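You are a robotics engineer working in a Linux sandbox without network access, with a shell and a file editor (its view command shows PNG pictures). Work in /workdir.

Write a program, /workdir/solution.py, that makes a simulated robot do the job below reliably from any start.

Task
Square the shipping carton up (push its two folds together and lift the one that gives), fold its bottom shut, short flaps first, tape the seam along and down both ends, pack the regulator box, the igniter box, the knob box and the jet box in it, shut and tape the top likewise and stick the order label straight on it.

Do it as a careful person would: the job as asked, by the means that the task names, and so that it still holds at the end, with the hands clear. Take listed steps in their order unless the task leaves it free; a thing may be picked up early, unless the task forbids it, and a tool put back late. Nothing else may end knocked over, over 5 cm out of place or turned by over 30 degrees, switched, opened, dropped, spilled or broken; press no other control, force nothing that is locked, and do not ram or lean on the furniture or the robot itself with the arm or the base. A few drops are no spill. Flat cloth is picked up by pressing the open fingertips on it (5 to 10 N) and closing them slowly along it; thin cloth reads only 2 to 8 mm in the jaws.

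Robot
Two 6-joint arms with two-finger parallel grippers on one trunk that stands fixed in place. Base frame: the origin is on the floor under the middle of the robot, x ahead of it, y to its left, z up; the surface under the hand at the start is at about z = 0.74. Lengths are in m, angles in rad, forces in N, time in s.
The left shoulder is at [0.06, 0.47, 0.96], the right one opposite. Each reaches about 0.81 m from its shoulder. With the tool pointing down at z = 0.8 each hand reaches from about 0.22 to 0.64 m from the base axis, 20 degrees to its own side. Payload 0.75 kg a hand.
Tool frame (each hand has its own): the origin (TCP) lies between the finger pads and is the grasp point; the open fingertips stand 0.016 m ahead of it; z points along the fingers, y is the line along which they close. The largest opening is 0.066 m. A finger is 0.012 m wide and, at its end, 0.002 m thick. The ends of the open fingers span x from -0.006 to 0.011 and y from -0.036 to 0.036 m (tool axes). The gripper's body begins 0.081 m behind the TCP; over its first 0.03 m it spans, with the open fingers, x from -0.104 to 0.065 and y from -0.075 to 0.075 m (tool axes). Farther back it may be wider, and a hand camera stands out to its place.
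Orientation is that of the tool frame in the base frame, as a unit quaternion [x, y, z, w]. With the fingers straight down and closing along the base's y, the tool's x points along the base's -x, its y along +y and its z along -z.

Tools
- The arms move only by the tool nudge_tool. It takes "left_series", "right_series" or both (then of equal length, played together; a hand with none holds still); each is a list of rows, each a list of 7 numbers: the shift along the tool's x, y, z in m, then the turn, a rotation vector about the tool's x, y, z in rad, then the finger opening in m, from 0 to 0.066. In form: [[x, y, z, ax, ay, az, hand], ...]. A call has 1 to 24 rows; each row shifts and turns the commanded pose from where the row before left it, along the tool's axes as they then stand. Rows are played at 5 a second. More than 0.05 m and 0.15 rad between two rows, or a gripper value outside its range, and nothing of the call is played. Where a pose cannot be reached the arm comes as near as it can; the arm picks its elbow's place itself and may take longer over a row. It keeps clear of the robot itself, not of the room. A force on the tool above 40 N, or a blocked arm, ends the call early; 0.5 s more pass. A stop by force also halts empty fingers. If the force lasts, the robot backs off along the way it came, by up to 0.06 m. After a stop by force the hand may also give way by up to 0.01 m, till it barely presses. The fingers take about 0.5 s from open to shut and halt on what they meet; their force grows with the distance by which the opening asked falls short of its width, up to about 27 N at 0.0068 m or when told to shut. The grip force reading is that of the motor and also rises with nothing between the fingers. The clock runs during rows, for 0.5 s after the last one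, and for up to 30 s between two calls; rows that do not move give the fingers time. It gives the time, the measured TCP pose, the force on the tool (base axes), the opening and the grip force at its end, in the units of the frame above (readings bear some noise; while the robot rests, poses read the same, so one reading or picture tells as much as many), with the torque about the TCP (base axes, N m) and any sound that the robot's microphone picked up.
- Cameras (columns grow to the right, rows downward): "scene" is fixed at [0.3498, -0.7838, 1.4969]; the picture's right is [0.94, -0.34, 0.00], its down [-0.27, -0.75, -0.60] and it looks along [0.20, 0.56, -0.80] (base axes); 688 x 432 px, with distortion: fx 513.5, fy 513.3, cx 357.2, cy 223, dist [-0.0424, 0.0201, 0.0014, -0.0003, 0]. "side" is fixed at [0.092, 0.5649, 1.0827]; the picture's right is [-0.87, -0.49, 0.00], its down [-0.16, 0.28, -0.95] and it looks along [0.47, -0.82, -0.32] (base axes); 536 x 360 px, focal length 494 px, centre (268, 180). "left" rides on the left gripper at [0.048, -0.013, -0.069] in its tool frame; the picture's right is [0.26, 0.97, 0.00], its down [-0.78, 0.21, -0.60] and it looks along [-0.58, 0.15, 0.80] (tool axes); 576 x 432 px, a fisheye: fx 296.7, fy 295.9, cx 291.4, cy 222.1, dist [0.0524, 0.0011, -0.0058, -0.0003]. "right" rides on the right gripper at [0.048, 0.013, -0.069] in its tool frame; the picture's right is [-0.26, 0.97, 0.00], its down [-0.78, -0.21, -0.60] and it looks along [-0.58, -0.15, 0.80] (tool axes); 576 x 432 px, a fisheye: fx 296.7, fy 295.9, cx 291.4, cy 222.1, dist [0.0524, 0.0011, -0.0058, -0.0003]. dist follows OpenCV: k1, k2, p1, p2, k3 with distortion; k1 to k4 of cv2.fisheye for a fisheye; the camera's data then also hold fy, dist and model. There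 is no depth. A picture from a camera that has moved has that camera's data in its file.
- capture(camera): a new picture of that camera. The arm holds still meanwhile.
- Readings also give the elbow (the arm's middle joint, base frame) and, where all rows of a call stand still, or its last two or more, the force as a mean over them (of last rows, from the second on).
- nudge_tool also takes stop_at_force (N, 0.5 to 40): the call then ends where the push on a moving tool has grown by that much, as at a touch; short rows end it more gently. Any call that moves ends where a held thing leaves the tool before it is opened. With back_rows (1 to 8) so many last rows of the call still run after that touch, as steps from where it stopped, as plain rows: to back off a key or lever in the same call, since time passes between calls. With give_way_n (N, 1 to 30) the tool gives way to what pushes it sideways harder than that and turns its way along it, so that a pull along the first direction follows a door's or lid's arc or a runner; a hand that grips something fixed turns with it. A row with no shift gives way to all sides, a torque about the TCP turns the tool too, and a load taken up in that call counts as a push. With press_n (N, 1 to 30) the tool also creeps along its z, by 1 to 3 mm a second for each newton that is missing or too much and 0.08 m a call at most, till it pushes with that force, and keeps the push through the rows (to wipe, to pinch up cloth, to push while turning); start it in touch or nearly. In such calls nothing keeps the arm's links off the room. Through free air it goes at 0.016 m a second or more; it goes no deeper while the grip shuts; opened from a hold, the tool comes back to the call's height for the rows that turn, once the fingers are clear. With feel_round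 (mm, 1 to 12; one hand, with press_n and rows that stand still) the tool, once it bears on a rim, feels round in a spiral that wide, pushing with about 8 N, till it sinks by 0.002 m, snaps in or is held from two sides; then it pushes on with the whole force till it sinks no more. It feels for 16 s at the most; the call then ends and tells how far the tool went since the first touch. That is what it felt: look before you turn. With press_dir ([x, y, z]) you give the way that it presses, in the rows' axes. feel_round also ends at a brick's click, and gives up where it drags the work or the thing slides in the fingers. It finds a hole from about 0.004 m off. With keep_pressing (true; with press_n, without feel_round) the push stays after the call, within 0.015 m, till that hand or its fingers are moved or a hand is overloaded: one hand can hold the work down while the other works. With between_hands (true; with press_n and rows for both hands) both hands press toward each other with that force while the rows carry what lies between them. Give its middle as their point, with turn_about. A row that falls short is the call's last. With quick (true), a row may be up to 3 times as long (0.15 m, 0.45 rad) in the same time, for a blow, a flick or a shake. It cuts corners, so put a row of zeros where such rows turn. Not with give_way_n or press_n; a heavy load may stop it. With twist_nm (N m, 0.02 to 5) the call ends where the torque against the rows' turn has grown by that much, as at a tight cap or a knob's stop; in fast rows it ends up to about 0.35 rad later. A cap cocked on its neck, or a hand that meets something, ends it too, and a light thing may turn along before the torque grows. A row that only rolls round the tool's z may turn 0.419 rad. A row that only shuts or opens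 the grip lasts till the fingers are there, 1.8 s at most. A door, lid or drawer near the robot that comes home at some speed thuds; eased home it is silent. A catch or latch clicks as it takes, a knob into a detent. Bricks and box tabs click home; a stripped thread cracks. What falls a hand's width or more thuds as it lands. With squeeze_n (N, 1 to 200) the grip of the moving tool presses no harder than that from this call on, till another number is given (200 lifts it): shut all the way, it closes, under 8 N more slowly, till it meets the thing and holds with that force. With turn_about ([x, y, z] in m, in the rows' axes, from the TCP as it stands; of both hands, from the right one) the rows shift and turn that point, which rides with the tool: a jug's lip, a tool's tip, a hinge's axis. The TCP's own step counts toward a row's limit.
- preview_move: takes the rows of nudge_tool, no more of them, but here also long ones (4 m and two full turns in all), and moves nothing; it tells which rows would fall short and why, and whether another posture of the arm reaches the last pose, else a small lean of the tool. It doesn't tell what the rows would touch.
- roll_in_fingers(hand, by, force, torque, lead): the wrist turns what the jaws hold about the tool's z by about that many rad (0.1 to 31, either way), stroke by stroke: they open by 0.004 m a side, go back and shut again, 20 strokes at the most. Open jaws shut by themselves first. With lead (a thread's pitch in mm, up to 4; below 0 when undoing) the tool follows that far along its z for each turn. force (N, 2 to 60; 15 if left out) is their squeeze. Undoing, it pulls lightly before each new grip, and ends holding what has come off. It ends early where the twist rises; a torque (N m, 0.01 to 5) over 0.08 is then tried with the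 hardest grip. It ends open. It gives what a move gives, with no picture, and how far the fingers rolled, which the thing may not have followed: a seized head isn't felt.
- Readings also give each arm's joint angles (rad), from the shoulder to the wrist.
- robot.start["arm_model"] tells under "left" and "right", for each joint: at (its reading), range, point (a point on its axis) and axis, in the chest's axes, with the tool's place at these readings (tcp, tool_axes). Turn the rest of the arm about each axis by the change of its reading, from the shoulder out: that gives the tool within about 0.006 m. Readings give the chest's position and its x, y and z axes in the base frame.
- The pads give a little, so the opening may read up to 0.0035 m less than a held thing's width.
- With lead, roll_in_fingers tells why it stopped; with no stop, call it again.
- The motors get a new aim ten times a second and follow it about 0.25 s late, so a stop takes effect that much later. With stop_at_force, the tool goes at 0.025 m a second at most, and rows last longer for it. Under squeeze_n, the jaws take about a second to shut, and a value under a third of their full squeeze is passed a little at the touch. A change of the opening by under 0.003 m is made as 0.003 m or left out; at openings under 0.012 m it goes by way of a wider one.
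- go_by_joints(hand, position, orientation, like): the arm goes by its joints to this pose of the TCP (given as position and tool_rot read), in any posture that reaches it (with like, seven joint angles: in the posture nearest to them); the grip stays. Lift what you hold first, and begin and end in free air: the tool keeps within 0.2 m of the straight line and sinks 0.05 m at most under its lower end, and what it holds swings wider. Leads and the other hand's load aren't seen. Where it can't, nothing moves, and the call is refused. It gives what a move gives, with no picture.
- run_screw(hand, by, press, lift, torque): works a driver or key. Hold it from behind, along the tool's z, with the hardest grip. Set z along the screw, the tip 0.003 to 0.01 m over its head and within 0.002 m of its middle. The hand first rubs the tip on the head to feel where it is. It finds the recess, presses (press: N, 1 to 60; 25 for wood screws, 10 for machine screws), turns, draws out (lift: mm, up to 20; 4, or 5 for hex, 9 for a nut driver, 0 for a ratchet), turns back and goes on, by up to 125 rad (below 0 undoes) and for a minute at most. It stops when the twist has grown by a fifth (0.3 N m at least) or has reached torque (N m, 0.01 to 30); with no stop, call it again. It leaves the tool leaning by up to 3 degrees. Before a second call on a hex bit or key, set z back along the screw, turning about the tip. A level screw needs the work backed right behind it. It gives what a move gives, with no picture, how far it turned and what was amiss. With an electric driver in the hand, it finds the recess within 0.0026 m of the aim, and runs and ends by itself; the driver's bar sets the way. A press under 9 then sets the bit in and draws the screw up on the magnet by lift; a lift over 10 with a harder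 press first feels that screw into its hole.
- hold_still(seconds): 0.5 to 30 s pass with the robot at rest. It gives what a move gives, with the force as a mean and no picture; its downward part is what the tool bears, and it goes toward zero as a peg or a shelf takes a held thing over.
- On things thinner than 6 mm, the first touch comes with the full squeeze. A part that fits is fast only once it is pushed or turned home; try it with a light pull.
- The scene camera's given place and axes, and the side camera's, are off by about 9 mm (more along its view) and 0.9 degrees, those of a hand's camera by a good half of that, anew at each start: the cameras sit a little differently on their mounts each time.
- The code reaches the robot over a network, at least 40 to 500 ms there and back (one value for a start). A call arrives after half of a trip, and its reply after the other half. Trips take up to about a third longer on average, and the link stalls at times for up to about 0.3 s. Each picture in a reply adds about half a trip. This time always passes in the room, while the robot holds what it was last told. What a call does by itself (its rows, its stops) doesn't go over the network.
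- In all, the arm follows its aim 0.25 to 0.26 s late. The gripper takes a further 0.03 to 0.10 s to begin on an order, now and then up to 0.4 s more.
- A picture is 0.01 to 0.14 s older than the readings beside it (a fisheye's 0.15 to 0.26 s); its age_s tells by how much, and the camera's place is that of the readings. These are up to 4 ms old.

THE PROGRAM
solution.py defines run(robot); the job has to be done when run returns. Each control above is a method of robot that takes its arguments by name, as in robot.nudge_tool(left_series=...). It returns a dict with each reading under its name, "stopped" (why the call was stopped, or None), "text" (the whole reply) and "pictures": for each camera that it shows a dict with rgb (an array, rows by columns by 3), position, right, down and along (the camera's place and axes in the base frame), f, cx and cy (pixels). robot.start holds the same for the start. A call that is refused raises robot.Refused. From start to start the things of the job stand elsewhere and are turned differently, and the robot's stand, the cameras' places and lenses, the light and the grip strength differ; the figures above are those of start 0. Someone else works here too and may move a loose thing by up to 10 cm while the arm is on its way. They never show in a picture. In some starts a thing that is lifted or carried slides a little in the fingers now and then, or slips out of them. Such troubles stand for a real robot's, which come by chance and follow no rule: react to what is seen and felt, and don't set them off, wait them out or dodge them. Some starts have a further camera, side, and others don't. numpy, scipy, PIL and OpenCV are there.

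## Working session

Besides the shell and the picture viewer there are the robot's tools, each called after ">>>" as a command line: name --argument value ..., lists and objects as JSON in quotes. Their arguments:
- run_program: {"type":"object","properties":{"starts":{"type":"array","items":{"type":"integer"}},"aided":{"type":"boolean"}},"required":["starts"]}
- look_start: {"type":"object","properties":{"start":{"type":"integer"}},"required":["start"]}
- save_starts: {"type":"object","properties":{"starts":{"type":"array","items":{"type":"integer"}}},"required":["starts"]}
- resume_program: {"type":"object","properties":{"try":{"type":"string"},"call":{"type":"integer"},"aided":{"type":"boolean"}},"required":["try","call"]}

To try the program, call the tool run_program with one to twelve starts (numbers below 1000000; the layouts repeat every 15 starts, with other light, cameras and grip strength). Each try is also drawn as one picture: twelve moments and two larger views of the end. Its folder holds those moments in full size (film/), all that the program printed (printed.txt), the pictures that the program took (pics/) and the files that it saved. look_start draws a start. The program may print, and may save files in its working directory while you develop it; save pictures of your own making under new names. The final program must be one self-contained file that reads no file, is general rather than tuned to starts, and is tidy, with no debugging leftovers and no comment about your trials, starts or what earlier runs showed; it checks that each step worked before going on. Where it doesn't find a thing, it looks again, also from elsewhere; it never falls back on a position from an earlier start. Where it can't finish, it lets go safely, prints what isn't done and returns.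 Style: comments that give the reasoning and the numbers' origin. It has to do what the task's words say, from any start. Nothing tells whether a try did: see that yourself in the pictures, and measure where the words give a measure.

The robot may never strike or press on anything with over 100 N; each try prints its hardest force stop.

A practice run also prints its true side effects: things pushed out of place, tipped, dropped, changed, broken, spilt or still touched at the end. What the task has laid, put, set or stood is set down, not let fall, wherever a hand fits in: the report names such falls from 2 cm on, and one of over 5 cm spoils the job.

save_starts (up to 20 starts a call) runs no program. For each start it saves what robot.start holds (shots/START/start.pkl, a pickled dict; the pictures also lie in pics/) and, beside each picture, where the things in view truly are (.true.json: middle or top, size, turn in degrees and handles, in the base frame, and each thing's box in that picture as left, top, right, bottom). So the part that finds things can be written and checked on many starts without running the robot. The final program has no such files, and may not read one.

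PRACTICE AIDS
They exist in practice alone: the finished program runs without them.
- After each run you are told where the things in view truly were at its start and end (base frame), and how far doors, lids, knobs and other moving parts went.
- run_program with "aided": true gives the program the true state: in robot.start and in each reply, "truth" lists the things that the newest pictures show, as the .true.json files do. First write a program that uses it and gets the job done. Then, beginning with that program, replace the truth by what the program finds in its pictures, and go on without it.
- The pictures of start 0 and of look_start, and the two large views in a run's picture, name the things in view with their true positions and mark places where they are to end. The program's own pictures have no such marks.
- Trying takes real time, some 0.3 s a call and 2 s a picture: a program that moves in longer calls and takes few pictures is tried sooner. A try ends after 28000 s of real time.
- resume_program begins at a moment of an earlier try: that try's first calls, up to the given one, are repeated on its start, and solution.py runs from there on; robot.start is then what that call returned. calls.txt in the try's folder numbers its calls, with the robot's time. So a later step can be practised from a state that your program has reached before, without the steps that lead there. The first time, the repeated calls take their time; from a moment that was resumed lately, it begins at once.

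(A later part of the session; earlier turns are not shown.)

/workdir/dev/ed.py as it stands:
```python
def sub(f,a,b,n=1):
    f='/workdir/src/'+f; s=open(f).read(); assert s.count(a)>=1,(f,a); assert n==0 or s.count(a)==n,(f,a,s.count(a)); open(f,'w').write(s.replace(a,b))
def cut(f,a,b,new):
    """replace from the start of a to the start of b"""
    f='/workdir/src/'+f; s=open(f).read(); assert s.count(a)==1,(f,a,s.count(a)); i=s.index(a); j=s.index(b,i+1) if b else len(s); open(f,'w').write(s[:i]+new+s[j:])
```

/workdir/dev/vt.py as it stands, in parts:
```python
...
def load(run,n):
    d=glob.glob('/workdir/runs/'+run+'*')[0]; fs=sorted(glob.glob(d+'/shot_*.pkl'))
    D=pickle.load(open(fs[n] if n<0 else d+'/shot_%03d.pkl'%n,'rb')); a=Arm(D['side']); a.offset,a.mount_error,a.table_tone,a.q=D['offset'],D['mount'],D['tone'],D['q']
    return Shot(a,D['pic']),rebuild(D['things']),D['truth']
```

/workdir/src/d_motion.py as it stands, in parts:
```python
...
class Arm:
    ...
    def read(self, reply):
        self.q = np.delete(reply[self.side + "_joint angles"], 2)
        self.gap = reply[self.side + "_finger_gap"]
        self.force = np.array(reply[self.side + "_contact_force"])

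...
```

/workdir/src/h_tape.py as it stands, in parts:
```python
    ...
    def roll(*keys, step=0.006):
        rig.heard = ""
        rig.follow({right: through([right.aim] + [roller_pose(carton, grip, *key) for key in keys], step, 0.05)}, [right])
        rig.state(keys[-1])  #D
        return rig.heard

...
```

```bash
cd /workdir; cat src/h_tape.py; cat dev/gs.py
```

```text
# ------------------------------------------------------------------- taping

SWING_SPOT = np.array([0.43, -0.52, 0])   # where the hand turns the gun round, clear of the carton
AIMING = (-0.11, 0.045, -14)              # where the roller is shown to the left camera

# The right hand on the gun's handle, close to the head, in the gun's axes. Its slant keeps
# it off the roll, and keeps the wrist from coming straight in the middle of the seam.
GUN_GRIP = np.array([-0.04, -0.016, -0.004]), frame([sin(36), 0, -cos(36)], -Y)


def gun_axes(carton, lean):
    """The gun hanging head down over the seam and leaning forward."""
    a, b = -Z * cos(lean) - carton.t * sin(lean), Z * sin(lean) - carton.t * cos(lean)
    return np.column_stack([a, b, np.cross(a, b)])


def roller_pose(carton, grip, along, up, lean, aside=0.0, heel=0.0):
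    """The hand's pose that brings the gun's roller to a place on the seam."""
    G = turn(carton.t, heel) @ gun_axes(carton, lean)
    return carton.at(along, aside, up) + G @ (grip[0] - ROLLER), G @ grip[1]


def gun_way(place):
    """From the gun at rest to the gun hanging ready. It is stood on its head (193 mm from the grip) before
    it is lifted: held level, it would twist in the fingers."""
    def raised(point, pitch, course, up):
        return level(point, TABLE + 0.193 * sin(pitch) + 0.025 * cos(pitch) + up), turn(Z, course) @ turn(Y, pitch) @ GUN_GRIP[1]

    start, last = level(place) + turn(Z, place[2]) @ GUN_GRIP[0], COURSE + 90
    return ([raised(start + (SWING_SPOT - start) * s, 50 * s, place[2] + (30 - place[2]) * s, 0.008 * (s > 0))
             for s in np.linspace(0, 1, 11)],
            [raised(SWING_SPOT, np.interp(course, (110, last), (50, 90)), course, np.interp(course, (30, 50), (0.008, 0.06)))
             for course in np.linspace(30, last, 16)])


def fetch_gun(rig):
    arm, gun = rig.right, rig.things["tape gun"]
    sight(rig, arm, gun)
    lift, swing = gun_way(gun.pose)
    rig.approach(arm, [(0, [offset(lift[0], Z * 0.12)] + lift + swing + [roller_pose(rig.things["carton"], GUN_GRIP, *AIMING)], None)], 0.05)
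    confirm(rig, arm, gun)
    lift, swing = gun_way(gun.pose)
    rig.go({arm: offset(lift[0], Z * 0.05)}, exact=True)
    rig.go({arm: lift[0]}, 0.01, exact=True)
    rig.grasp(arm, gun, 0.015, 0.036)
    if rig.gun_home is None:   # It is set already if the gun has slipped away from its place.
        rig.gun_home = gun.pose.copy()
    rig.follow({arm: through(lift, 0.012, 0.06)}, [arm])
    rig.follow({arm: through(swing, 0.02, 0.1)})


def stow_gun(rig):
    arm = rig.right
    lift, swing = gun_way(rig.gun_home)
    rig.shift({arm: Z * 0.12 - rig.things["carton"].v * 0.05})
    rig.go({arm: (level(swing[-1][0], arm.aim[0][2]), swing[-1][1])}, 0.03)
    rig.follow({arm: through([arm.aim] + swing[::-1], 0.02, 0.1)})
    rig.follow({arm: through(lift[::-1], 0.012, 0.06)}, [arm])
    rig.release(arm, 0.05)
    rig.things["tape gun"].pose, rig.gun_home = rig.gun_home, None
    rig.go({arm: offset(arm.aim, Z * 0.08, 0.05)})


def gun_miss(shot, carton, along, up, lean):
    """From a picture taken along the seam: how far the roller lies beside the seam and above
    the place that it was sent to, and by what angle (rad) the gun hangs over to that side."""
    steps = np.arange(-60, 61)[:, None, None] * 0.001

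    def tape_round(spot):
        middle = carton.at(along, 0, up) + gun_axes(carton, lean) @ (spot - ROLLER)
        return sample(shot.colour("tape"), shot.pixels(middle + steps * carton.v + steps.swapaxes(0, 1) * Z))

    # The tape round the roller is 48 mm wide, with other colours beside it and below.
    band = np.pad(np.ones((49, 19), np.float32), ((6, 6), (6, 0)))
    match = cv2.matchTemplate(tape_round(ROLLER - Y * 0.008), band, cv2.TM_CCOEFF_NORMED)
    i, j = np.unravel_index(match.argmax(), match.shape)
    roll = tape_round(np.array([0.062, -0.036, 0]))[:, 50:70].mean(1) > 0.5   # its face, 80 mm above the roller
    if match.max() < 0.5 or not 30 < roll.sum() < 65:
        raise Trouble("the gun is not over the seam")
    # The seam is the one dark line on the top.
    top = carton.at(along + 0.045) + steps[35:86] * carton.v + steps[40:81].swapaxes(0, 1) * carton.t
    bright = sample(shot.tone, shot.pixels(top))[..., 2].mean(1)
    dip = (bright[:-10] + bright[10:]) / 2 - bright[5:-5]
    seam = (dip.argmax() - 20) * (dip.max() > 0.08)
    log("   roller", i - 30, j - 42, "seam", seam, "tilt", np.degrees((i + 30 - np.flatnonzero(roll).mean()) / 80).round(1), match.max().round(2), roll.sum(), dip.max().round(2))  #D
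    return (i - 30 - seam) * 0.001, (j - 42) * 0.001, (i + 30 - np.flatnonzero(roll).mean()) / 80


def aim_gun(rig):
    """The gun turns and slides in the fingers, and its tape takes only within 15 mm of the seam and about 5 degrees
    of straight. So the camera of the hand that holds the flaps measures it. Returns the true grip."""
    carton, (left, right), grip = rig.things["carton"], rig.arms, GUN_GRIP
    rig.shift({left: -Z * 0.012}, touching=[left])
    rig.go({right: (level(right.aim[0], roller_pose(carton, grip, *AIMING)[0][2]), right.aim[1])})
    for _ in range(4):
        rig.go({right: roller_pose(carton, grip, *AIMING)}, exact=True)
        aside, up, tilt = gun_miss(rig.look(left), carton, *AIMING)
        M = rot(-Y * tilt)
        grip = ROLLER + M @ (grip[0] - ROLLER + X * up + Z * aside), M @ grip[1]
        rig.held = grip; rig.state()  #D
        if np.hypot(aside, up) < 0.006 and abs(tilt) < 0.04:
            break
    return grip


def run_tape(rig, grip):
    """One stroke: up the far end wall, along the seam and down the near end wall, where the blade cuts.
    The left hand holds the flaps until the tape does, and then keeps the carton from sliding.
    Tape that takes is heard to rip off the roll. Returns whether it was laid in one piece."""
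    carton, (left, right) = rig.things["carton"], rig.arms

    def roll(*keys, step=0.006):
        rig.heard = ""
        rig.follow({right: through([right.aim] + [roller_pose(carton, grip, *key) for key in keys], step, 0.05)}, [right])
        rig.state(keys[-1])  #D
        return rig.heard

    def steady(across, up):
        away = carton.t * cos(63) + carton.v * sin(63)
        return tipped(carton.at(0, across, up), frame(-Z - away, left_of(away), Z))

    roll((-0.15, 0.03, -22), step=0.012)
    rig.go({right: roller_pose(carton, grip, -0.15, -0.038, -26)}, 0.012, exact=True)
    # The roller meets an end wall 0.1355 from the middle. Pressed there, it sags by 0.8 of what it is aimed beyond.
    for along in (-0.104, -0.094, -0.084):
        sag = 0.8 * (along + 0.127)
        if "rip" in roll((along, sag - 0.048, -26)):
            break
    far = roll((along + 0.003, sag - 0.006, -26))
    # Pressed on the top, the hand gives way by 5 mm and 2.5 degrees toward the far side.
    give = -0.004, 2.5
    # The roller passes the corners in the air: pressed over them, it would twist the gun in the fingers.
    top = roll((-0.142, 0, -24), (-0.136, 0.022, -18), (-0.116, 0.022, -10), (-0.116, -0.003, -8, *give))
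    top += roll((-0.05, -0.003, 2, *give))
    rig.shift({left: Z * 0.065})
    left.grip = 0
    rig.go({left: steady(0.062, 0.02)}, exact=True)
    rig.go({left: steady(0.062, -0.026)}, 0.006, [left])
    top += roll((0.02, -0.003, 8, *give))
    top += roll((0.116, -0.003, 18, *give))
    top += roll((0.12, 0.022, 22), (0.146, 0.018, 42), (0.15, 0.008, 58))
    rig.go({left: steady(0.012, -0.028)}, 0.01, [left])   # In line with the push, so that the carton does not turn.
    for along in (0.1, 0.09, 0.08):
        sag = 0.6 * (0.119 - along)
        near = roll((along, sag, 58), step=0.004) + roll((along, sag - 0.012, 58))
        if "rip" in near:
            break
    roll((along, sag - 0.036, 58))
    roll((0.14, -0.042, 48), (0.155, -0.046, 20), (0.165, -0.046, 8))
    roll((0.24, -0.046, 8))
    log("stroke", *[h.replace("heard:", "") + " |" for h in (far, top, near)])  #D
    return "rip" in far and "rip" in near and "snap" not in top + near


def seal(rig):
    """Fold the long flaps and tape them. Whatever happens meanwhile, the gun goes back to its place."""
    carton, rig.strip_whole = rig.things["carton"], False
    fold_long_flaps(rig)
    locate([rig.view(rig.right, carton.at(-0.24, -0.1, 0.24), carton.centre)], carton)
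    fetch_gun(rig)
    rig.save("gun")  #D
    try:
        rig.strip_whole = run_tape(rig, aim_gun(rig))
    finally:
        rig.shift({rig.left: Z * 0.1 + carton.v * 0.05})
        rig.rest(rig.left)
        if rig.right.held:
            stow_gun(rig)


def sealed(rig):
    """Whether one strip of tape is seen along the whole seam and 30 mm or more down both end walls.
    Glare hides its colour from some sides, so each spot counts by the shot that shows it best."""
    carton = rig.things["carton"]
    carton, shots = examine(rig, carton.altered(slice(4, 8), 90), carton.altered(slice(4, 8), (50, 90, 50, 90)))
    lines = [([carton.at(along) for along in np.arange(-0.116, 0.117, 0.004)], shots)]
    for arm in rig.arms:
        shots.append(rig.view(arm, carton.at(0.27 * arm.sign, -0.02, 0.11), carton.at(0.1 * arm.sign)))
        lines.append(([carton.at(0.1235 * arm.sign, 0, -down) for down in np.arange(0.01, 0.031, 0.002)], shots[-1:]))
    shares = [(np.max([sample(shot.colour("tape"), shot.pixels(np.array(line))) for shot in seeing], axis=0) > 0.5).mean()
              for line, seeing in lines]
    log("taped", np.round(shares, 2), rig.strip_whole)  #D
    return rig.strip_whole and min(shares) > 0.7


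from scipy.optimize import least_squares  #D
def gshow(rig, tag=''):  #D
    T = rig.truth; g = rig.now.get('red tape gun')
    if not g or 'left wall' not in T: return log('   gun unseen', tag)
    GG = getattr(rig,'held',None) or GUN_GRIP; R0 = rig.right.pose[1] @ GG[1].T; c = np.array(g['centre']); hv = np.array(g['handles'][0]) - c
    def res(w):
        M = rot(w) @ R0; return np.r_[(M @ [-0.0932, -0.0181, 0] - hv) * 1000, (np.degrees(np.arccos(M[2, 2])) - g['tilt']) * 2, (M[:, 1] - R0[:, 1]) * 30]
    M = rot(least_squares(res, np.zeros(3)).x) @ R0
    a, b = np.array(T['left wall']['centre']), np.array(T['right wall']['centre']); t = unit(level(a - b)); ca = rig.things['carton']
    t = t * np.sign(t @ ca.t); P = c + M @ ROLLER - level((a + b) / 2, ca.at()[2]); v = -left_of(t)
    P2 = rig.right.pose[0] + R0 @ (ROLLER - GG[0]) - ca.at()
    log('   gun', tag, 'roller', (np.array([P @ t, P @ v, P[2]]) * 1000).round(), 'believed', (np.array([P2 @ ca.t, P2 @ ca.v, P2[2]]) * 1000).round(), 'lean', round(np.degrees(np.arctan2(-M[:, 0] @ t, -M[2, 0]))), 'tilt', round(-np.degrees(M[2,2]),1), 'yaw', round(np.degrees(M[:,2] @ t),1), 'twist', np.degrees(rotvec(R0.T @ M)).round(), 'F', rig.right.force.round())
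_state = Rig.state
def state2(s, tag=''):
    _state(s, tag)
    if s.right.grip == 0 and s.right.gap > 0.012: gshow(s)
Rig.state = state2
```

```bash
cd /workdir && cat src/g_flaps.py; for s in 0 3 12 1; do echo "== $s"; RUN=094_start$s dev/lg 'STEP 6|heard|seal|MISHAP|AGAIN|miss:|strip' 150 | sed -n '/STEP 6/,$p' | head -14; done
```

```text
# ------------------------------------------------------------ folding flaps
# A flap bent to an angle comes back to about 0.7 of it less 19 degrees. The empty carton slides
# at a touch, so opposite flaps are always folded together, the left hand taking those at +t and +v.

def short_flap_pose(carton, arm, angle, radius, roll, across=0.0):
    """The hand with its outer fingertip behind its short flap, 'radius' from the hinge."""
    out = carton.t * arm.sign
    point = carton.at(0.119 * arm.sign, across * arm.sign, -0.005) + (Z * cos(angle) - out * sin(angle)) * radius
    return arm.eased(tipped(point, frame(-out * sin(roll) - Z * cos(roll), out, carton.v), arm.grip, out))


def long_flap_axes(carton, arm, roll, lean):
    """The hands lean apart along the seam, and by 'roll' away from it."""
    out, side = carton.v * arm.sign, carton.t * arm.sign
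    return frame(-out * sin(roll) - (Z * cos(lean) + side * sin(lean)) * cos(roll), out, -side)


def long_flap_pose(carton, arm, angle, radius, roll=10, lean=35, stagger=1):
    """The hand with its outer fingertip behind its long flap. Staggered along the seam, the hands can pass each other."""
    out = carton.v * arm.sign
    point = carton.at(stagger * (0.03 * arm.sign - 0.018), 0.087 * arm.sign, -0.002) + (Z * cos(angle) - out * sin(angle)) * radius
    return arm.eased(tipped(point, long_flap_axes(carton, arm, roll, lean), arm.grip, out))


def sweep(rig, arms, pose, first, last):
    """Lead hands through pose(arm, angle) from one angle to another."""
    angles = np.linspace(first, last, int(abs(last - first) / 4) + 2)
    rig.follow({arm: [pose(arm, angle) for angle in angles] for arm in arms}, arms)
    rig.state(last)  #D


def hover(rig, arms, pose, angles, gap):
    """Bring hands down to the first of their poses, in postures that reach them all."""
    for arm in arms:
        arm.grip = gap
        poses = [pose(arm, angle) for angle in angles]
        rig.approach(arm, [(0, [arm.eased(offset(poses[0], Z * 0.06))] + poses, None)], gap)
    rig.go({arm: pose(arm, angles[0]) for arm in arms}, exact=True)


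def fold_short_flaps(rig):
    """Fold both short flaps in. Going down between the long flaps they square the tube;
    where it is askew, they are pushed nearer to its sharp corners, which helps."""
    carton = rig.things["carton"]
    last = {rig.left: 120, rig.right: 100 if carton.upright else 120}   # The goods lie under the right one.

    def pose(arm, angle):
        angle = min(angle, last[arm])
        return short_flap_pose(carton, arm, angle, np.interp(angle, (90, 120), (0.066, 0.04)),
                               np.interp(angle, (80, 125), (30, 15)), (carton.pose[3] - 90) * 0.001)

    hover(rig, rig.arms, pose, range(-12, 121, 11), 0.04)
    sweep(rig, rig.arms, pose, -10, 50)
    sweep(rig, rig.arms, pose, 50, 120)
    sweep(rig, rig.arms, pose, 120, 45)
    rig.go({arm: arm.eased(offset(arm.aim, Z * 0.05)) for arm in rig.arms})
    carton.pose[[3, 5, 7]] = 90, 0.7 * last[rig.left] - 19, 0.7 * last[rig.right] - 19


def crease_short_flaps(rig, arms):
    """Pinch short flaps back against the inside of their walls. They then stay down by themselves."""
    carton = rig.things["carton"]

    def pose(arm, depth):
        out = carton.t * arm.sign
        point = carton.at(0.132 * arm.sign, -0.015, -0.005 - depth)
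        return arm.eased(tipped(point, frame(-out * sin(5) - Z * cos(5), out, carton.v), arm.grip, out))

    hover(rig, arms, pose, (-0.045, 0.035), 0.064)
    for gap, depth in ((0.064, 0.035), (0.045, 0.035), (0.03, 0.035), (0.02, 0.035), (0.014, 0.035), (0.064, 0.035), (0.064, -0.09)):
        for arm in arms:
            arm.grip = gap
        rig.go({arm: pose(arm, depth) for arm in arms}, 0.002 if gap < 0.064 else 0.006, arms)
        rig.state(gap)  #D
    carton.pose[[6 - arm.sign for arm in arms]] = 87


def shut_short_flaps(rig):
    fold_short_flaps(rig)
    crease_short_flaps(rig, [rig.left] if rig.things["carton"].upright else rig.arms)


def short_flaps_in(rig):
    """A short flap that has stayed up shows in the carton's outline."""
    carton = rig.things["carton"]
    folded = carton.altered([5, 7], (87, 51 if carton.upright else 87))
    guesses = folded, folded.altered(5, 5), folded.altered(7, 5), folded.altered([5, 7], 5)
    return examine(rig, *guesses)[0].pose[[5, 7]].min() > 30


def splay_long_flaps(rig):
    """Bend the long flaps outward, to make room for the hand that packs. Pushes in one line do not turn the carton."""
    carton = rig.things["carton"]

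    def pose(arm, angle):
        return long_flap_pose(carton, arm, angle, 0.062, 0, 25, 0)

    hover(rig, rig.arms, pose, range(14, -60, -12), 0)
    sweep(rig, rig.arms, pose, 14, -58)
    sweep(rig, rig.arms, pose, -58, -5)
    rig.shift({arm: Z * 0.08 for arm in rig.arms})
    carton.pose[[4, 6]] = -22


def long_flaps_out(rig):
    carton = rig.things["carton"]
    return examine(rig, carton.altered([4, 6], -22), carton.altered([4, 6], 0))[0].pose[[4, 6]].max() < -10


def fold_long_flaps(rig):
    """Fold the long flaps over the short ones, and leave the left hand holding both down."""
    carton, (left, right) = rig.things["carton"], rig.arms

    def pose(arm, angle):
        return long_flap_pose(carton, arm, angle, np.interp(angle, (40, 90), (0.066, 0.053)))

    def holding_down(arm, up):
        return arm.eased(tipped(carton.at(-0.072, -0.045, up), long_flap_axes(carton, arm, 0, 45)))

    if carton.upright:
        # The right short flap cannot be creased over the goods. So the right hand holds it down on them until
        # the first long flap lies on it. Either hand's push keeps the carton from sliding under the other's.
        hover(rig, [right], holding_down, (0.06, -0.04), 0)
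        rig.go({right: holding_down(right, -0.04)}, 0.006, [right])
        rig.state()  #D
        for arm in rig.arms:
            hover(rig, [arm], pose, range(-36, 99, 11), 0)
            sweep(rig, [arm], pose, -32, 98)
            if arm is left:
                rig.go({right: offset(right.aim, Z * 0.06, 0.06)}, 0.01)
                carton.pose[[4, 7]] = 90
    else:
        hover(rig, rig.arms, pose, range(-12, 99, 11), 0.04)
        sweep(rig, rig.arms, pose, -8, 40)
        sweep(rig, rig.arms, pose, 40, 98)
    for left.grip, roll in ((0.02, 10), (0.04, 10), (OPEN, 10), (OPEN, 0))[2 * (not carton.upright):]:
        rig.go({left: long_flap_pose(carton, left, 98, 0.053, roll)}, 0.004, [left])
    rig.go({right: offset(right.aim, Z * 0.03, 0.08)})
    rig.go({left: tipped(carton.at(0.012, 0.004, -0.016), long_flap_axes(carton, left, 0, 35))}, 0.008, [left])
    rig.state()  #D
    carton.pose[4:] = 90
== 0
STEP 6 shut and tape the bottom
 heard: rip
 heard: rip
 heard: rip
 heard: rip, rip
 heard: rip, rip
 heard: rip, rip, rip
 heard: rip
 heard: rip, rip, rip
 heard: snap
AGAIN shut and tape the bottom
 heard: rip
 heard: rip, rip
 heard: rip, snap
== 3
STEP 6 shut and tape the bottom
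 heard: rip
 heard: rip
 heard: rip
 heard: rip, rip, rip
 heard: rip, rip
 heard: rip, rip, rip
 heard: rip
 heard: rip
 heard: snap
AGAIN shut and tape the bottom
 heard: rip
 heard: rip
 heard: rip
== 12
STEP 6 shut and tape the bottom
MISHAP the tape gun is not where it was
AGAIN shut and tape the bottom
MISHAP the tape gun is not where it was
AGAIN shut and tape the bottom
MISHAP the tape gun was not gripped
AGAIN shut and tape the bottom
MISHAP the tape gun was not gripped
AGAIN shut and tape the bottom
MISHAP the tape gun was not gripped
AGAIN shut and tape the bottom
== 1
STEP 6 shut and tape the bottom
MISHAP the tape gun is not where it was
AGAIN shut and tape the bottom
MISHAP the tape gun is not where it was
AGAIN shut and tape the bottom
MISHAP the tape gun was not gripped
AGAIN shut and tape the bottom
MISHAP the tape gun was not gripped
AGAIN shut and tape the bottom
MISHAP the tape gun was not gripped
AGAIN shut and tape the bottom
```

```bash
cd /workdir && cat dev/lg; for s in 0 3 1; do echo "== $s"; sed -n '/STEP 6/,/AGAIN/p' runs/094_start$s/log.txt | grep -E "heard|gun |roller|stroke|taped|MISHAP" | sed -E 's/np.float64//g; s/ +/ /g; s/\. / /g; s/\.\]/]/g' | cut -c1-170; done
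```

```text
#!/usr/bin/env python3
import sys,glob,re,os
d=os.environ.get('RUN') and glob.glob('/workdir/runs/'+os.environ['RUN']+'*')[0] or sorted(glob.glob('/workdir/runs/*'))[-1]
calls=[(int(l.split()[0]),float(l.split()[1]),l.split()[3]) for l in open(d+'/calls.txt') if re.match(r'\d+ [\d.]+ s',l)]
for l in open(d+'/log.txt'):
    m=re.match(r'SAVED (\S+) clock ([\d.]+)',l)
    if m: l=f"SAVED {m[1]} {os.path.basename(d)} call {min((c for c in calls if c[2]!='capture'),key=lambda c:abs(c[1]-float(m[2])))[0]}"
    l=re.sub(r' +',' ',l.rstrip()).replace('[ ','[').replace(' ]',']').replace('. ',' ').replace('.]',']').replace('-0 ','0 ').replace('-0]','0]')
    if re.search(sys.argv[1] if len(sys.argv)>1 else '.',l): print(l[:int(sys.argv[2]) if len(sys.argv)>2 else 200])
== 0
 locate tape gun [ 0.91 88 ] [ 0.615 -0.692 27.539] moved [ 1.329 -1.18 -0.472]
 locate tape gun [ 0.93 137 ] [ 0.615 -0.692 27.725] moved [0.088 0.025 0.186]
SAVED gun clock 621.1
 roller 2 1 seam -2 tilt 1.8 0.86 46 0.19
 gun roller [-114 7 48] believed [-113 5 47] lean -14 tilt 2.8 yaw 0.8 twist [-0 1 0] F [ 2 -0 -6]
 gun roller [-150 1 33] believed [-150 -0 32] lean -23 tilt 0.8 yaw 0.1 twist [-1 0 -0] F [-10 -1 -8]
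 heard: rip
 gun roller [-133 -2 -41] believed [-122 -3 -34] lean -20 tilt 0.9 yaw 0.8 twist [-0 0 4] F [14 -1 -2]
 heard: rip
 gun roller [-134 -1 -5] believed [-120 -4 4] lean -18 tilt 1.0 yaw 1.0 twist [0 1 6] F [ 4 -2 -9]
 heard: rip
 gun roller [-104 6 12] believed [-112 5 7] lean -13 tilt -0.8 yaw 2.4 twist [ 0 -0 -3] F [ 8 0 10]
 heard: rip, rip
 gun roller [-40 3 12] believed [-50 -0 9] lean -2 tilt -0.0 yaw 0.8 twist [-0 1 -3] F [7 3 4]
 heard: rip, rip
 gun roller [25 3 12] believed [18 1 9] lean 6 tilt 0.1 yaw 0.6 twist [-0 1 -2] F [5 5 5]
 heard: rip, rip, rip
 gun roller [110 3 12] believed [109 3 9] lean 19 tilt -0.9 yaw -0.0 twist [-1 0 -0] F [ 0 -7 1]
 gun roller [152 1 8] believed [152 2 4] lean 58 tilt 0.0 yaw 0.4 twist [-1 0 -0] F [ 2 -9 -4]
 gun roller [101 1 12] believed [101 2 8] lean 58 tilt 0.0 yaw 0.4 twist [-0 0 -0] F [-1 10 -5]
 heard: rip
 gun roller [96 4 12] believed [96 3 9] lean 60 tilt 0.1 yaw -0.5 twist [-1 0 -0] F [-2 1 2]
 gun roller [87 4 10] believed [93 6 -5] lean 66 tilt 0.0 yaw -0.2 twist [-0 -1 4] F [-2 1 6]
 heard: rip, rip, rip
 gun roller [117 -1 12] believed [157 17 4] lean 23 tilt -1.3 yaw -6.7 twist [-7 -6 12] F [-3 3 20]
 heard: snap
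 gun roller [243 -7 -43] believed [239 1 -50] lean 7 tilt -5.7 yaw 0.1 twist [-1 -6 -1] F [-0 -8 -6]
stroke rip | rip rip, rip rip, rip rip, rip, rip | rip |
taped [1 0 1] True
== 3
 locate tape gun [ 0.91 90 ] [ 0.469 -0.558 10.326] moved [ 0.493 -0.615 -0.173]
 locate tape gun [ 0.68 96 ] [ 0.468 -0.56 10.371] moved [-0.266 -1.535 0.045]
SAVED gun clock 777.7
 roller -5 1 seam -4 tilt -1.4 0.95 47 0.31
 gun roller [-107 -1 48] believed [-110 -0 45] lean -14 tilt -0.9 yaw -0.6 twist [0 1 0] F [ 7 3 -1]
 gun roller [-146 -2 34] believed [-147 -1 32] lean -22 tilt 1.0 yaw -0.2 twist [-0 1 0] F [-11 -0 -7]
 heard: rip
 gun roller [-135 -3 -41] believed [-125 -3 -36] lean -19 tilt 1.1 yaw 0.4 twist [0 1 4] F [14 -4 -4]
 heard: rip
 gun roller [-134 -5 -6] believed [-122 -6 1] lean -17 tilt 0.9 yaw -0.0 twist [-0 1 6] F [ 4 -4 -10]
 heard: rip
 gun roller [-110 3 12] believed [-113 4 9] lean -10 tilt -0.0 yaw 1.0 twist [ 0 1 -1] F [ 7 0 12]
 heard: rip, rip, rip
 gun roller [-42 1 12] believed [-49 -0 10] lean 1 tilt -0.0 yaw 0.1 twist [ 0 1 -1] F [6 2 4]
 heard: rip, rip
 gun roller [26 3 12] believed [21 1 11] lean 8 tilt -0.0 yaw 0.1 twist [ 0 1 -1] F [4 2 2]
 heard: rip, rip, rip
 gun roller [114 2 11] believed [110 2 11] lean 20 tilt -1.0 yaw -0.9 twist [-0 -0 -0] F [-1 -7 3]
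 gun roller [153 5 2] believed [151 -1 5] lean 58 tilt 1.0 yaw -1.6 twist [-0 2 -1] F [ 2 -9 -5]
 gun roller [133 6 3] believed [118 1 9] lean 55 tilt 2.0 yaw -1.7 twist [ 0 1 -2] F [-6 13 -2]
 gun roller [132 6 4] believed [117 5 9] lean 56 tilt 2.0 yaw -0.7 twist [ 0 -0 -2] F [-8 6 5]
 gun roller [132 5 4] believed [113 3 12] lean 53 tilt 2.0 yaw -0.3 twist [ 0 -0 -3] F [-7 14 -2]
 gun roller [131 6 5] believed [105 6 11] lean 55 tilt 1.9 yaw 1.2 twist [ 1 -1 -3] F [-7 7 5]
 gun roller [112 2 12] believed [84 2 22] lean 54 tilt 0.9 yaw 2.6 twist [ 1 -1 -4] F [ 0 4 -7]
 gun roller [102 2 11] believed [80 2 16] lean 58 tilt 0.0 yaw 1.5 twist [-0 -1 -2] F [-1 0 1]
 heard: rip
 gun roller [92 4 11] believed [76 6 6] lean 63 tilt -0.0 yaw 1.2 twist [ 0 -2 2] F [-3 2 7]
 heard: rip
 gun roller [194 -14 -30] believed [168 4 -28] lean 6 tilt -5.0 yaw 2.2 twist [ 0 -7 -1] F [ 1 1 -1]
 heard: snap
 gun roller [264 -16 -53] believed [238 1 -50] lean 8 tilt -7.0 yaw 2.8 twist [ 0 -7 -1] F [-0 -8 -6]
stroke rip | rip rip, rip, rip rip, rip rip, rip, rip | |
taped [1 0 0] False
== 1
 locate tape gun [ 0.93 91 ] [ 0.529 -0.419 19.887] moved [ 0.896 -1.665 0.261]
 locate tape gun [ 0.84 118 ] [ 0.529 -0.419 19.656] moved [-0.413 -0.06 -0.231]
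SAVED gun clock 505.2
 roller 7 -2 seam -2 tilt 1.8 0.89 46 0.2
 gun roller [-108 11 47] believed [-110 7 41] lean -15 tilt 2.9 yaw 0.2 twist [-0 2 -0] F [ 7 3 -2]
 roller 0 3 seam -2 tilt 1.1 0.89 46 0.2
 gun roller [-110 4 52] believed [-111 1 49] lean -14 tilt 1.9 yaw 0.6 twist [-0 1 0] F [ 1 0 -8]
 gun roller [-150 2 34] believed [-151 0 31] lean -22 tilt 0.9 yaw -0.4 twist [-0 1 -0] F [-11 -1 -8]
 heard: rip
 gun roller [-133 -1 -44] believed [-118 -2 -35] lean -18 tilt 0.2 yaw 0.5 twist [0 0 7] F [14 -1 -4]
 heard: rip
 gun roller [-134 -4 -7] believed [-117 -5 3] lean -17 tilt -0.1 yaw -0.3 twist [-0 -0 7] F [ 4 -3 -9]
 heard: rip
 gun roller [-93 5 12] believed [-111 1 3] lean -16 tilt -1.1 yaw 1.3 twist [-0 1 -6] F [6 0 7]
 heard: rip, rip
 gun roller [-27 2 12] believed [-48 -2 5] lean -4 tilt -1.1 yaw 0.3 twist [ 0 1 -6] F [7 4 2]
 heard: rip, rip
 gun roller [45 3 12] believed [22 -2 8] lean 2 tilt -0.9 yaw -0.2 twist [-0 0 -6] F [4 4 3]
 heard: rip, rip
 gun roller [118 5 11] believed [113 -0 7] lean 19 tilt -1.0 yaw -0.8 twist [-0 0 -0] F [-1 -6 1]
 gun roller [160 3 8] believed [153 -2 3] lean 59 tilt 0.0 yaw -0.2 twist [-0 0 0] F [ 2 -11 -6]
 gun roller [111 3 12] believed [103 -0 9] lean 59 tilt -0.9 yaw -0.5 twist [-1 -0 0] F [-1 10 -4]
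 gun roller [107 8 11] believed [99 4 7] lean 60 tilt 0.0 yaw -1.0 twist [-0 -0 0] F [-1 0 2]
 gun roller [103 5 15] believed [95 0 13] lean 58 tilt 0.0 yaw -0.2 twist [-0 -0 -0] F [-0 9 -5]
 gun roller [98 6 12] believed [91 2 8] lean 59 tilt 0.0 yaw -0.6 twist [-0 -0 0] F [-1 3 2]
 gun roller [93 3 22] believed [83 -0 19] lean 58 tilt -0.0 yaw 0.1 twist [ 0 -0 -1] F [-0 1 -8]
 gun roller [90 3 12] believed [81 -1 9] lean 58 tilt 0.0 yaw 0.2 twist [-0 -0 -0] F [-1 1 -1]
 heard: rip
 gun roller [82 3 10] believed [78 4 0] lean 63 tilt -1.0 yaw 0.2 twist [-1 -2 3] F [-2 3 4]
 heard: rip, rip, rip
 gun roller [115 -7 12] believed [158 14 -1] lean 26 tilt -5.3 yaw -7.0 twist [-8 -8 14] F [-2 4 19]
 heard: snap
 gun roller [246 1 -46] believed [239 -1 -49] lean 8 tilt -1.9 yaw 0.0 twist [-1 -2 -1] F [-0 -8 -6]
stroke rip | rip rip, rip rip, rip rip, rip | |
taped [1 0 0.73] False
```

```bash
cd /workdir && sed -i "s|d=os.environ.get('RUN') and glob.glob('/workdir/runs/'+os.environ\['RUN'\]+'\*')\[0\]|d=os.environ.get('RUN') and sorted(glob.glob('/workdir/runs/'+os.environ['RUN']+'*'))[0]|" dev/lg; sed -n '/^def run_tape/,/^def seal/p' /tmp/src_089/h_tape.py; RUN=089 dev/lg "heard|  gun |^ gun |roller|stroke|taped|MISHAP|STEP.*(seal|tape)" 150
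```

```text
def run_tape(rig, grip):
    """One stroke: up the far end wall, along the seam and down the near end wall, where the blade cuts.
    The left hand holds the flaps until the tape does, and then keeps the carton from sliding.
    Tape that takes is heard to rip off the roll. Returns whether it was laid in one piece."""
    carton, (left, right) = rig.things["carton"], rig.arms

    def roll(*keys, step=0.006):
        rig.heard = ""
        rig.follow({right: through([right.aim] + [roller_pose(carton, grip, *key) for key in keys], step, 0.05)}, [right])
        rig.state(keys[-1])  #D
        return rig.heard

    def steady(across, up):
        away = carton.t * cos(63) + carton.v * sin(63)
        return tipped(carton.at(0, across, up), frame(-Z - away, left_of(away), Z))

    roll((-0.15, 0.03, -22), step=0.012)
    rig.go({right: roller_pose(carton, grip, -0.15, -0.038, -26)}, 0.012, exact=True)
    # The roller meets an end wall 0.1355 from the middle. Pressed there, it sags by 0.8 of what it is aimed beyond.
    for along in (-0.104, -0.094, -0.084):
        sag = 0.8 * (along + 0.127)
        if "rip" in roll((along, sag - 0.048, -26)):
            break
    far = roll((along + 0.003, sag - 0.006, -26))
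    # Pressed on the top, the hand gives way by 5 mm and 2.5 degrees toward the far side.
    give = -0.004, 2.5
    # The roller passes the corners in the air: pressed over them, it would twist the gun in the fingers.
    top = roll((-0.142, 0, -24), (-0.136, 0.022, -18), (-0.116, 0.022, -10), (-0.116, -0.003, -8, *give))
    top += roll((-0.05, -0.003, 2, *give))
    gun_miss(rig.look(left), carton, -0.05, 0.012, 2)  #D
    rig.shift({left: Z * 0.065})
    left.grip = 0
    rig.go({left: steady(0.062, 0.02)}, exact=True)
    rig.go({left: steady(0.062, -0.026)}, 0.006, [left])
    top += roll((0.02, -0.003, 8, *give))
    top += roll((0.09, -0.003, 15, *give))
    rig.go({left: steady(0.012, -0.028)}, 0.01, [left])
    top += roll((0.116, -0.003, 18, *give))
    top += roll((0.12, 0.022, 22), (0.146, 0.016, 42), (0.15, 0, 58))
    for along, aside in ((0.112, 0), (0.104, 0.012), (0.104, -0.012)):
        roll((0.145, 0, 58, aside))
        near = roll((along, 0, 58, aside), step=0.004) + roll((along, -0.026, 58, aside))
        if "rip" in near:
            break
    roll((along, -0.036, 58, aside))
    roll((0.14, -0.042, 48), (0.155, -0.046, 20), (0.165, -0.046, 8))
    roll((0.24, -0.046, 8))
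    rig.shift({left: Z * 0.1 + carton.v * 0.05})
    log("stroke", repr(far), repr(top), repr(near))  #D
    return "rip" in far and "rip" in near and "snap" not in top


def taped(rig):
    """Whether tape is seen along the whole seam and 30 mm or more down both end walls."""
    carton, shares = rig.things["carton"], []
    for arm in rig.arms:
        shot = rig.view(arm, carton.at(0.27 * arm.sign, -0.02, 0.11), carton.at(0.1 * arm.sign))
        for line in ([carton.at(along * arm.sign) for along in np.arange(0, 0.12, 0.004)],
                     [carton.at(0.1235 * arm.sign, 0, -down) for down in np.arange(0.008, 0.031, 0.002)]):
            shares.append(sample(shot.colour("tape"), shot.pixels(np.array(line))).mean())
    log("taped", np.round(shares, 2))  #D
    return min(shares) > 0.7


def tape_seam(rig):
    carton = rig.things["carton"]
    locate([rig.view(rig.right, carton.at(-0.24, -0.1, 0.24), carton.centre)], carton)
    fetch_gun(rig)
    rig.save("gun")  #D
    whole = run_tape(rig, aim_gun(rig))
    rig.rest(rig.left)
    stow_gun(rig)
    examine(rig, carton)
    log("whole", whole, taped(rig))  #D


STEP 7 tape_seam
 roller 4 -3 seam -1 tilt 0.4 0.96 48 0.33
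 gun roller [-105 6 43] believed [-108 8 40] lean -16 tilt 0.9 yaw -0.3 twist [0 1 -1] F [10 4 0]
 gun roller [-149 -1 33] believed [-152 1 31] lean -23 tilt 1.0 yaw -0.5 twist [0 1 -1] F [-10 0 -8]
 heard: rip
 gun roller [-134 -2 -39] believed [-120 0 -30] lean -19 tilt 1.0 yaw -0.3 twist [0 0 5] F [14 -3 -3]
 heard: rip, rip
 gun roller [-132 -3 3] believed [-116 -2 14] lean -18 tilt 1.2 yaw -0.3 twist [0 1 6] F [4 -3 -6]
 gun roller [-103 3 12] believed [-114 5 10] lean -13 tilt -0.1 yaw 0.6 twist [0 1 -3] F [8 0 9]
 heard: rip, rip
 gun roller [-37 -1 12] believed [-50 -2 10] lean -2 tilt -0.1 yaw -0.0 twist [0 1 -4] F [8 5 4]
 roller -1 0 seam -1 tilt 0.0 0.88 51 0.79
 heard: rip, rip
 gun roller [29 -1 12] believed [17 -2 13] lean 6 tilt -0.2 yaw 0.0 twist [1 0 -3] F [6 6 5]
 heard: rip, rip
 gun roller [88 2 12] believed [85 2 14] lean 16 tilt -0.1 yaw -0.6 twist [1 0 -1] F [0 -4 3]
 heard: rip
 gun roller [108 -8 12] believed [108 -1 12] lean 22 tilt -2.3 yaw 2.4 twist [3 -3 1] F [0 -7 1]
 gun roller [152 -3 -4] believed [149 -2 -1] lean 59 tilt 1.0 yaw 0.3 twist [1 0 0] F [1 -6 -4]
 gun roller [148 -2 -8] believed [146 0 -6] lean 59 tilt 0.9 yaw 0.7 twist [1 -1 0] F [-2 12 -5]
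 gun roller [135 -6 -18] believed [122 -1 -5] lean 53 tilt 1.8 yaw 2.4 twist [3 -2 -5] F [-4 13 -5]
 gun roller [136 -3 -45] believed [120 1 -28] lean 51 tilt 1.9 yaw 1.9 twist [2 -2 -6] F [-4 4 -1]
 gun roller [159 7 -18] believed [143 12 -1] lean 53 tilt 1.8 yaw 2.8 twist [3 -2 -6] F [2 -11 -5]
 heard: rip
 gun roller [135 7 -25] believed [115 13 -5] lean 50 tilt 1.8 yaw 2.4 twist [3 -3 -8] F [-5 13 -3]
 heard: rip
 gun roller [137 7 -51] believed [115 12 -29] lean 48 tilt 1.8 yaw 2.4 twist [3 -2 -9] F [-4 4 -1]
 gun roller [136 8 -60] believed [114 13 -38] lean 48 tilt 1.8 yaw 2.4 twist [3 -2 -9] F [-4 4 -1]
 gun roller [181 -3 -51] believed [164 0 -47] lean 5 tilt -0.0 yaw -0.6 twist [0 0 -5] F [2 10 -3]
 heard: snap
 gun roller [251 -1 -52] believed [237 -1 -48] lean 6 tilt 0.8 yaw 0.2 twist [1 1 -4] F [0 -8 -6]
stroke 'heard: rip, rip' 'heard: rip, ripheard: rip, ripheard: rip, ripheard: rip' 'heard: ripheard: rip'
taped [0.81 0.99 0.33 0.85]
STEP 15 tape_seam
 roller 13 -2 seam -2 tilt 5.7 0.92 47 0.28
 gun roller [-112 9 45] believed [-109 14 41] lean -15 tilt 5.0 yaw 1.3 twist [0 0 -1] F [8 4 -3]
 roller -2 3 seam -2 tilt 0.4 0.96 48 0.26
 gun roller [-112 -5 48] believed [-110 -1 48] lean -15 tilt -0.2 yaw 0.3 twist [0 0 -1] F [-8 -3 -6]
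 gun roller [-153 -6 30] believed [-151 0 30] lean -23 tilt -0.1 yaw -0.7 twist [0 -1 -1] F [-10 -1 -6]
 heard: rip
 gun roller [-137 -4 -46] believed [-119 -1 -35] lean -19 tilt 0.1 yaw 0.1 twist [0 0 5] F [14 -1 -5]
 heard: rip
 gun roller [-137 -4 -9] believed [-117 -2 5] lean -18 tilt 0.1 yaw -0.2 twist [0 0 6] F [3 -3 -11]
 heard: rip
 gun roller [-105 5 10] believed [-114 4 9] lean -14 tilt -0.1 yaw 1.9 twist [0 1 -5] F [5 0 9]
 heard: rip, rip, rip, rip
 gun roller [-37 5 11] believed [-51 2 11] lean -4 tilt -0.0 yaw 1.0 twist [0 1 -6] F [7 4 3]
 roller 10 -7 seam -1 tilt 1.8 0.77 52 0.53
 heard: rip, rip
 gun roller [34 5 10] believed [19 0 12] lean 3 tilt -0.1 yaw 0.1 twist [0 1 -5] F [0 -2 -2]
 heard: rip, rip
 gun roller [84 4 11] believed [82 3 14] lean 16 tilt -1.0 yaw -1.5 twist [0 0 0] F [0 -6 5]
 heard: rip
 gun roller [102 -16 11] believed [107 2 10] lean 22 tilt -6.4 yaw 4.3 twist [3 -7 3] F [-1 -7 2]
 gun roller [149 0 -7] believed [149 2 -2] lean 58 tilt -0.1 yaw 1.7 twist [1 -2 -1] F [2 -12 -4]
 gun roller [144 -4 -11] believed [145 2 -8] lean 58 tilt -1.0 yaw 2.3 twist [1 -2 0] F [-3 13 -6]
 gun roller [136 -5 -25] believed [122 2 -7] lean 50 tilt 0.8 yaw 4.2 twist [3 -4 -7] F [-4 15 -6]
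 heard: snap, rip
 gun roller [138 -8 -50] believed [121 2 -28] lean 49 tilt 0.8 yaw 5.2 twist [3 -5 -8] F [-4 3 -1]
 heard: rip
 gun roller [138 -8 -59] believed [121 2 -39] lean 49 tilt 0.7 yaw 5.6 twist [4 -5 -8] F [-4 2 -1]
 gun roller [195 7 -49] believed [177 1 -44] lean 2 tilt 1.9 yaw -1.0 twist [0 2 -5] F [-4 12 -3]
 heard: snap
 gun roller [248 6 -55] believed [236 2 -48] lean 5 tilt 1.3 yaw -1.7 twist [-1 2 -4] F [0 -9 -4]
stroke 'heard: rip' 'heard: ripheard: rip, rip, rip, ripheard: rip, ripheard: rip, ripheard: rip' 'heard: snap, rip'
taped [0.69 0.51 0.26 0.95]
```

View /workdir/runs/094_start0/film.png

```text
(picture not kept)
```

```bash
cd /workdir && python3 - <<'E'
exec(open('/workdir/dev/ed.py').read())
f='h_tape.py'
sub(f,"(0.146, 0.018, 42), (0.15, 0.008, 58))","(0.146, 0.016, 42), (0.15, -0.008, 58))")
cut(f,"    for along in (0.1, 0.09, 0.08):","    roll((0.14, -0.042, 48)",'''    for along in (0.1, 0.09, 0.08):
        sag = 0.5 * (0.1 - along)
        near = roll((0.128, -0.008, 58), (along, sag - 0.006, 58), step=0.004) + roll((along, sag - 0.016, 58))
        if "rip" in near:
            break
    roll((along, sag - 0.034, 58))
''')
E
RUN=094_start12 dev/lg 'tape gun|shot|jaws|MISH|STEP [56]|edges|survey' 150 | sed -n '/STEP 6/,$p' | head -22; python3 - <<'E'
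import pickle
T=pickle.load(open('/workdir/dev/truths.pk','rb'))
for n in range(15): g=T[n].get('red tape gun'); print(n,g and (g['centre'],g['yaw']),end='; ')
E
echo; RUN=094_start3 dev/lg '.' 150 | sed -n '/STEP 2/,/STEP 3/p' | grep -E -B3 "blocked|lag|>> " | grep -v "^--\|travel\|shot\|locate" | head -50
```

```text
STEP 6 shut and tape the bottom
shot 35 right [0.13 0.4 1.07 0.76 1.98 -0.21]
shot 36 right [-0.38 0.35 1.29 0.11 1.64 -0.07]
 locate tape gun [0.66 66] [0.503 -0.6 58.666] moved [0.477 -1.927 -2.117]
shot 37 right [-0.64 0.52 1.55 0.69 1.17 1.22]
 locate tape gun [0.45 66] [0.503 -0.6 58.666] moved [0 0 0]
MISHAP the tape gun is not where it was
jaws [('l', 66.0)]
jaws [('r', 65.8)]
shot 38 left [0.79 0.19 1.31 0.3 1.34 -0.28]
shot 39 right [0.31 -0.11 1.72 0.53 1.43 -0.48]
shot 40 left [1.4 0.23 1.57 -0.6 1.11 0.64]
shot 41 right [0.22 0.78 0.74 0.84 1.87 -0.31]
shot 42 right [0.17 0.4 1.07 0.76 1.97 -0.21]
shot 43 right [-0.39 0.36 1.29 0.12 1.63 -0.06]
 locate tape gun [0.66 68] [0.501 -0.599 55.574] moved [-1.528 0.169 -3.091]
shot 44 right [-0.64 0.49 1.6 0.7 1.13 1.24]
 locate tape gun [0.54 73] [0.501 -0.599 55.574] moved [0 0 0]
MISHAP the tape gun is not where it was
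jaws [('l', 66.0)]
jaws [('r', 65.8)]
shot 45 left [0.8 0.12 1.41 0.31 1.32 -0.28]
0 ([0.621, -0.69, 0.769], 28.0); 1 ([0.528, -0.421, 0.769], 20.0); 2 ([0.473, -0.61, 0.769], 10.0); 3 ([0.473, -0.56, 0.769], 10.0); 4 ([0.523, -0.56, 0.769], 10.0); 5 ([0.473, -0.61, 0.769], 10.0); 6 ([0.541, -0.524, 0.769], 7.0); 7 ([0.473, -0.51, 0.769], 10.0); 8 ([0.61, -0.595, 0.769], 18.0); 9 ([0.473, -0.56, 0.769], 10.0); 10 ([0.474, -0.508, 0.769], 0.0); 11 ([0.473, -0.66, 0.769], 10.0); 12 ([0.483, -0.569, 0.769], -8.0); 13 ([0.476, -0.621, 0.769], -11.0); 14 ([0.489, -0.504, 0.769], 18.0); 
247 r [0.498 -0.42 0.756] miss [5 -23 -1] [-1 -1 -1] F [11 -15 -3] g 0.0
slack -0.0018718056937836087
252 r [0.496 -0.413 0.821] miss [4 -20 0] [-2 -1 -1] F [1 -11 -3] g 0.0
 >> 24 [0.46, -0.127, 0.761] -77.0 9 lw=2 rw=2
lag 20.3
254 r [0.497 -0.411 0.826] miss [11 -40 5] [-3 -2 -2] F [10 -22 1] g 0.0
 >> 24 [0.46, -0.126, 0.762] -77.0 10 lw=2 rw=2
256 r [0.497 -0.412 0.822] miss [5 -18 1] [-2 -1 0] F [-4 -12 2] g 0.0
 >> 24 [0.46, -0.127, 0.761] -77.0 9 lw=2 rw=2
lag 19.3
257 r [0.498 -0.412 0.826] miss [16 -60 5] [-2 -2 -5] F [13 -26 2] g 0.0
 >> 24 [0.46, -0.126, 0.762] -77.0 10 lw=2 rw=2
259 r [0.498 -0.412 0.823] miss [6 -18 2] [-2 -1 0] F [-5 -11 2] g 0.0
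 >> 24 [0.46, -0.127, 0.761] -77.0 9 lw=2 rw=2
lag 18.8
260 r [0.501 -0.412 0.823] miss [23 -80 2] [-3 -1 -6] F [-1 -2 0] g 0.0 stopped in row 4 (right hand): the arm was blocked (hand on something outside)
stopped in row 4 (right hand): the arm was blocked (hand on something outside); the commanded pose is now the measured one [array([0.09, 0.5 , 1.68, 0
MISHAP stopped in row 4 (right hand): the arm was blocked (hand on something outside); the commanded pose is now the measured one
 scores [0 0 0 0 347]
 >> truth [0.459, -0.121, 0.742] -77.0 0 lw=2 rw=2
307 r [0.496 -0.404 0.759] miss [4 -22 1] [-1 -1 -1] F [11 -14 -4] g 0.0
slack -0.0034619055541405385
313 r [0.495 -0.398 0.822] miss [5 -20 1] [-2 -1 -1] F [2 -10 -2] g 0.0
 >> 24 [0.457, -0.112, 0.761] -77.0 9 lw=2 rw=2
lag 20.4
314 r [0.497 -0.396 0.825] miss [12 -41 4] [-3 -2 -2] F [10 -22 1] g 0.0
 >> 24 [0.458, -0.111, 0.761] -77.0 9 lw=2 rw=2
316 r [0.495 -0.397 0.823] miss [4 -19 2] [-2 -1 0] F [-4 -12 2] g 0.0
 >> 24 [0.457, -0.112, 0.761] -77.0 9 lw=2 rw=2
lag 19.4
317 r [0.497 -0.396 0.826] miss [16 -60 5] [-2 -2 -5] F [13 -27 2] g 0.0
 >> 24 [0.458, -0.111, 0.761] -77.0 9 lw=2 rw=2
319 r [0.494 -0.396 0.826] miss [4 -18 5] [-2 -1 0] F [-5 -11 3] g 0.0
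 >> 24 [0.457, -0.112, 0.762] -77.0 10 lw=2 rw=2
lag 18.5
320 r [0.501 -0.396 0.825] miss [25 -79 3] [-3 -1 -7] F [2 0 -1] g 0.0 stopped in row 4 (right hand): the arm was blocked (hand on something outside);
stopped in row 4 (right hand): the arm was blocked (hand on something outside); the commanded pose is now the measured one [array([0.13, 0.5 , 1.67, 0
MISHAP stopped in row 4 (right hand): the arm was blocked (hand on something outside); the commanded pose is now the measured one
 scores [0 0 0 0 352]
 >> truth [0.456, -0.105, 0.742] -76.0 0 lw=2 rw=2
367 r [0.497 -0.389 0.758] miss [6 -22 0] [-1 0 -1] F [9 -14 -3] g 0.0
slack -0.0032174699070840816
372 r [0.496 -0.381 0.823] miss [6 -19 2] [-2 0 -1] F [0 -9 -2] g 0.0
 >> 24 [0.456, -0.096, 0.761] -77.0 9 lw=2 rw=2
lag 19.5
374 r [0.5 -0.379 0.827] miss [15 -40 6] [-2 -1 -2] F [5 -22 2] g 0.0
 >> 24 [0.457, -0.095, 0.763] -76.0 10 lw=2 rw=2
375 r [0.501 -0.379 0.829] miss [11 -16 8] [-1 -2 0] F [8 -9 -1] g 0.0
 >> 24 [0.457, -0.095, 0.763] -76.0 10 lw=2 rw=2
lag 18.1
```

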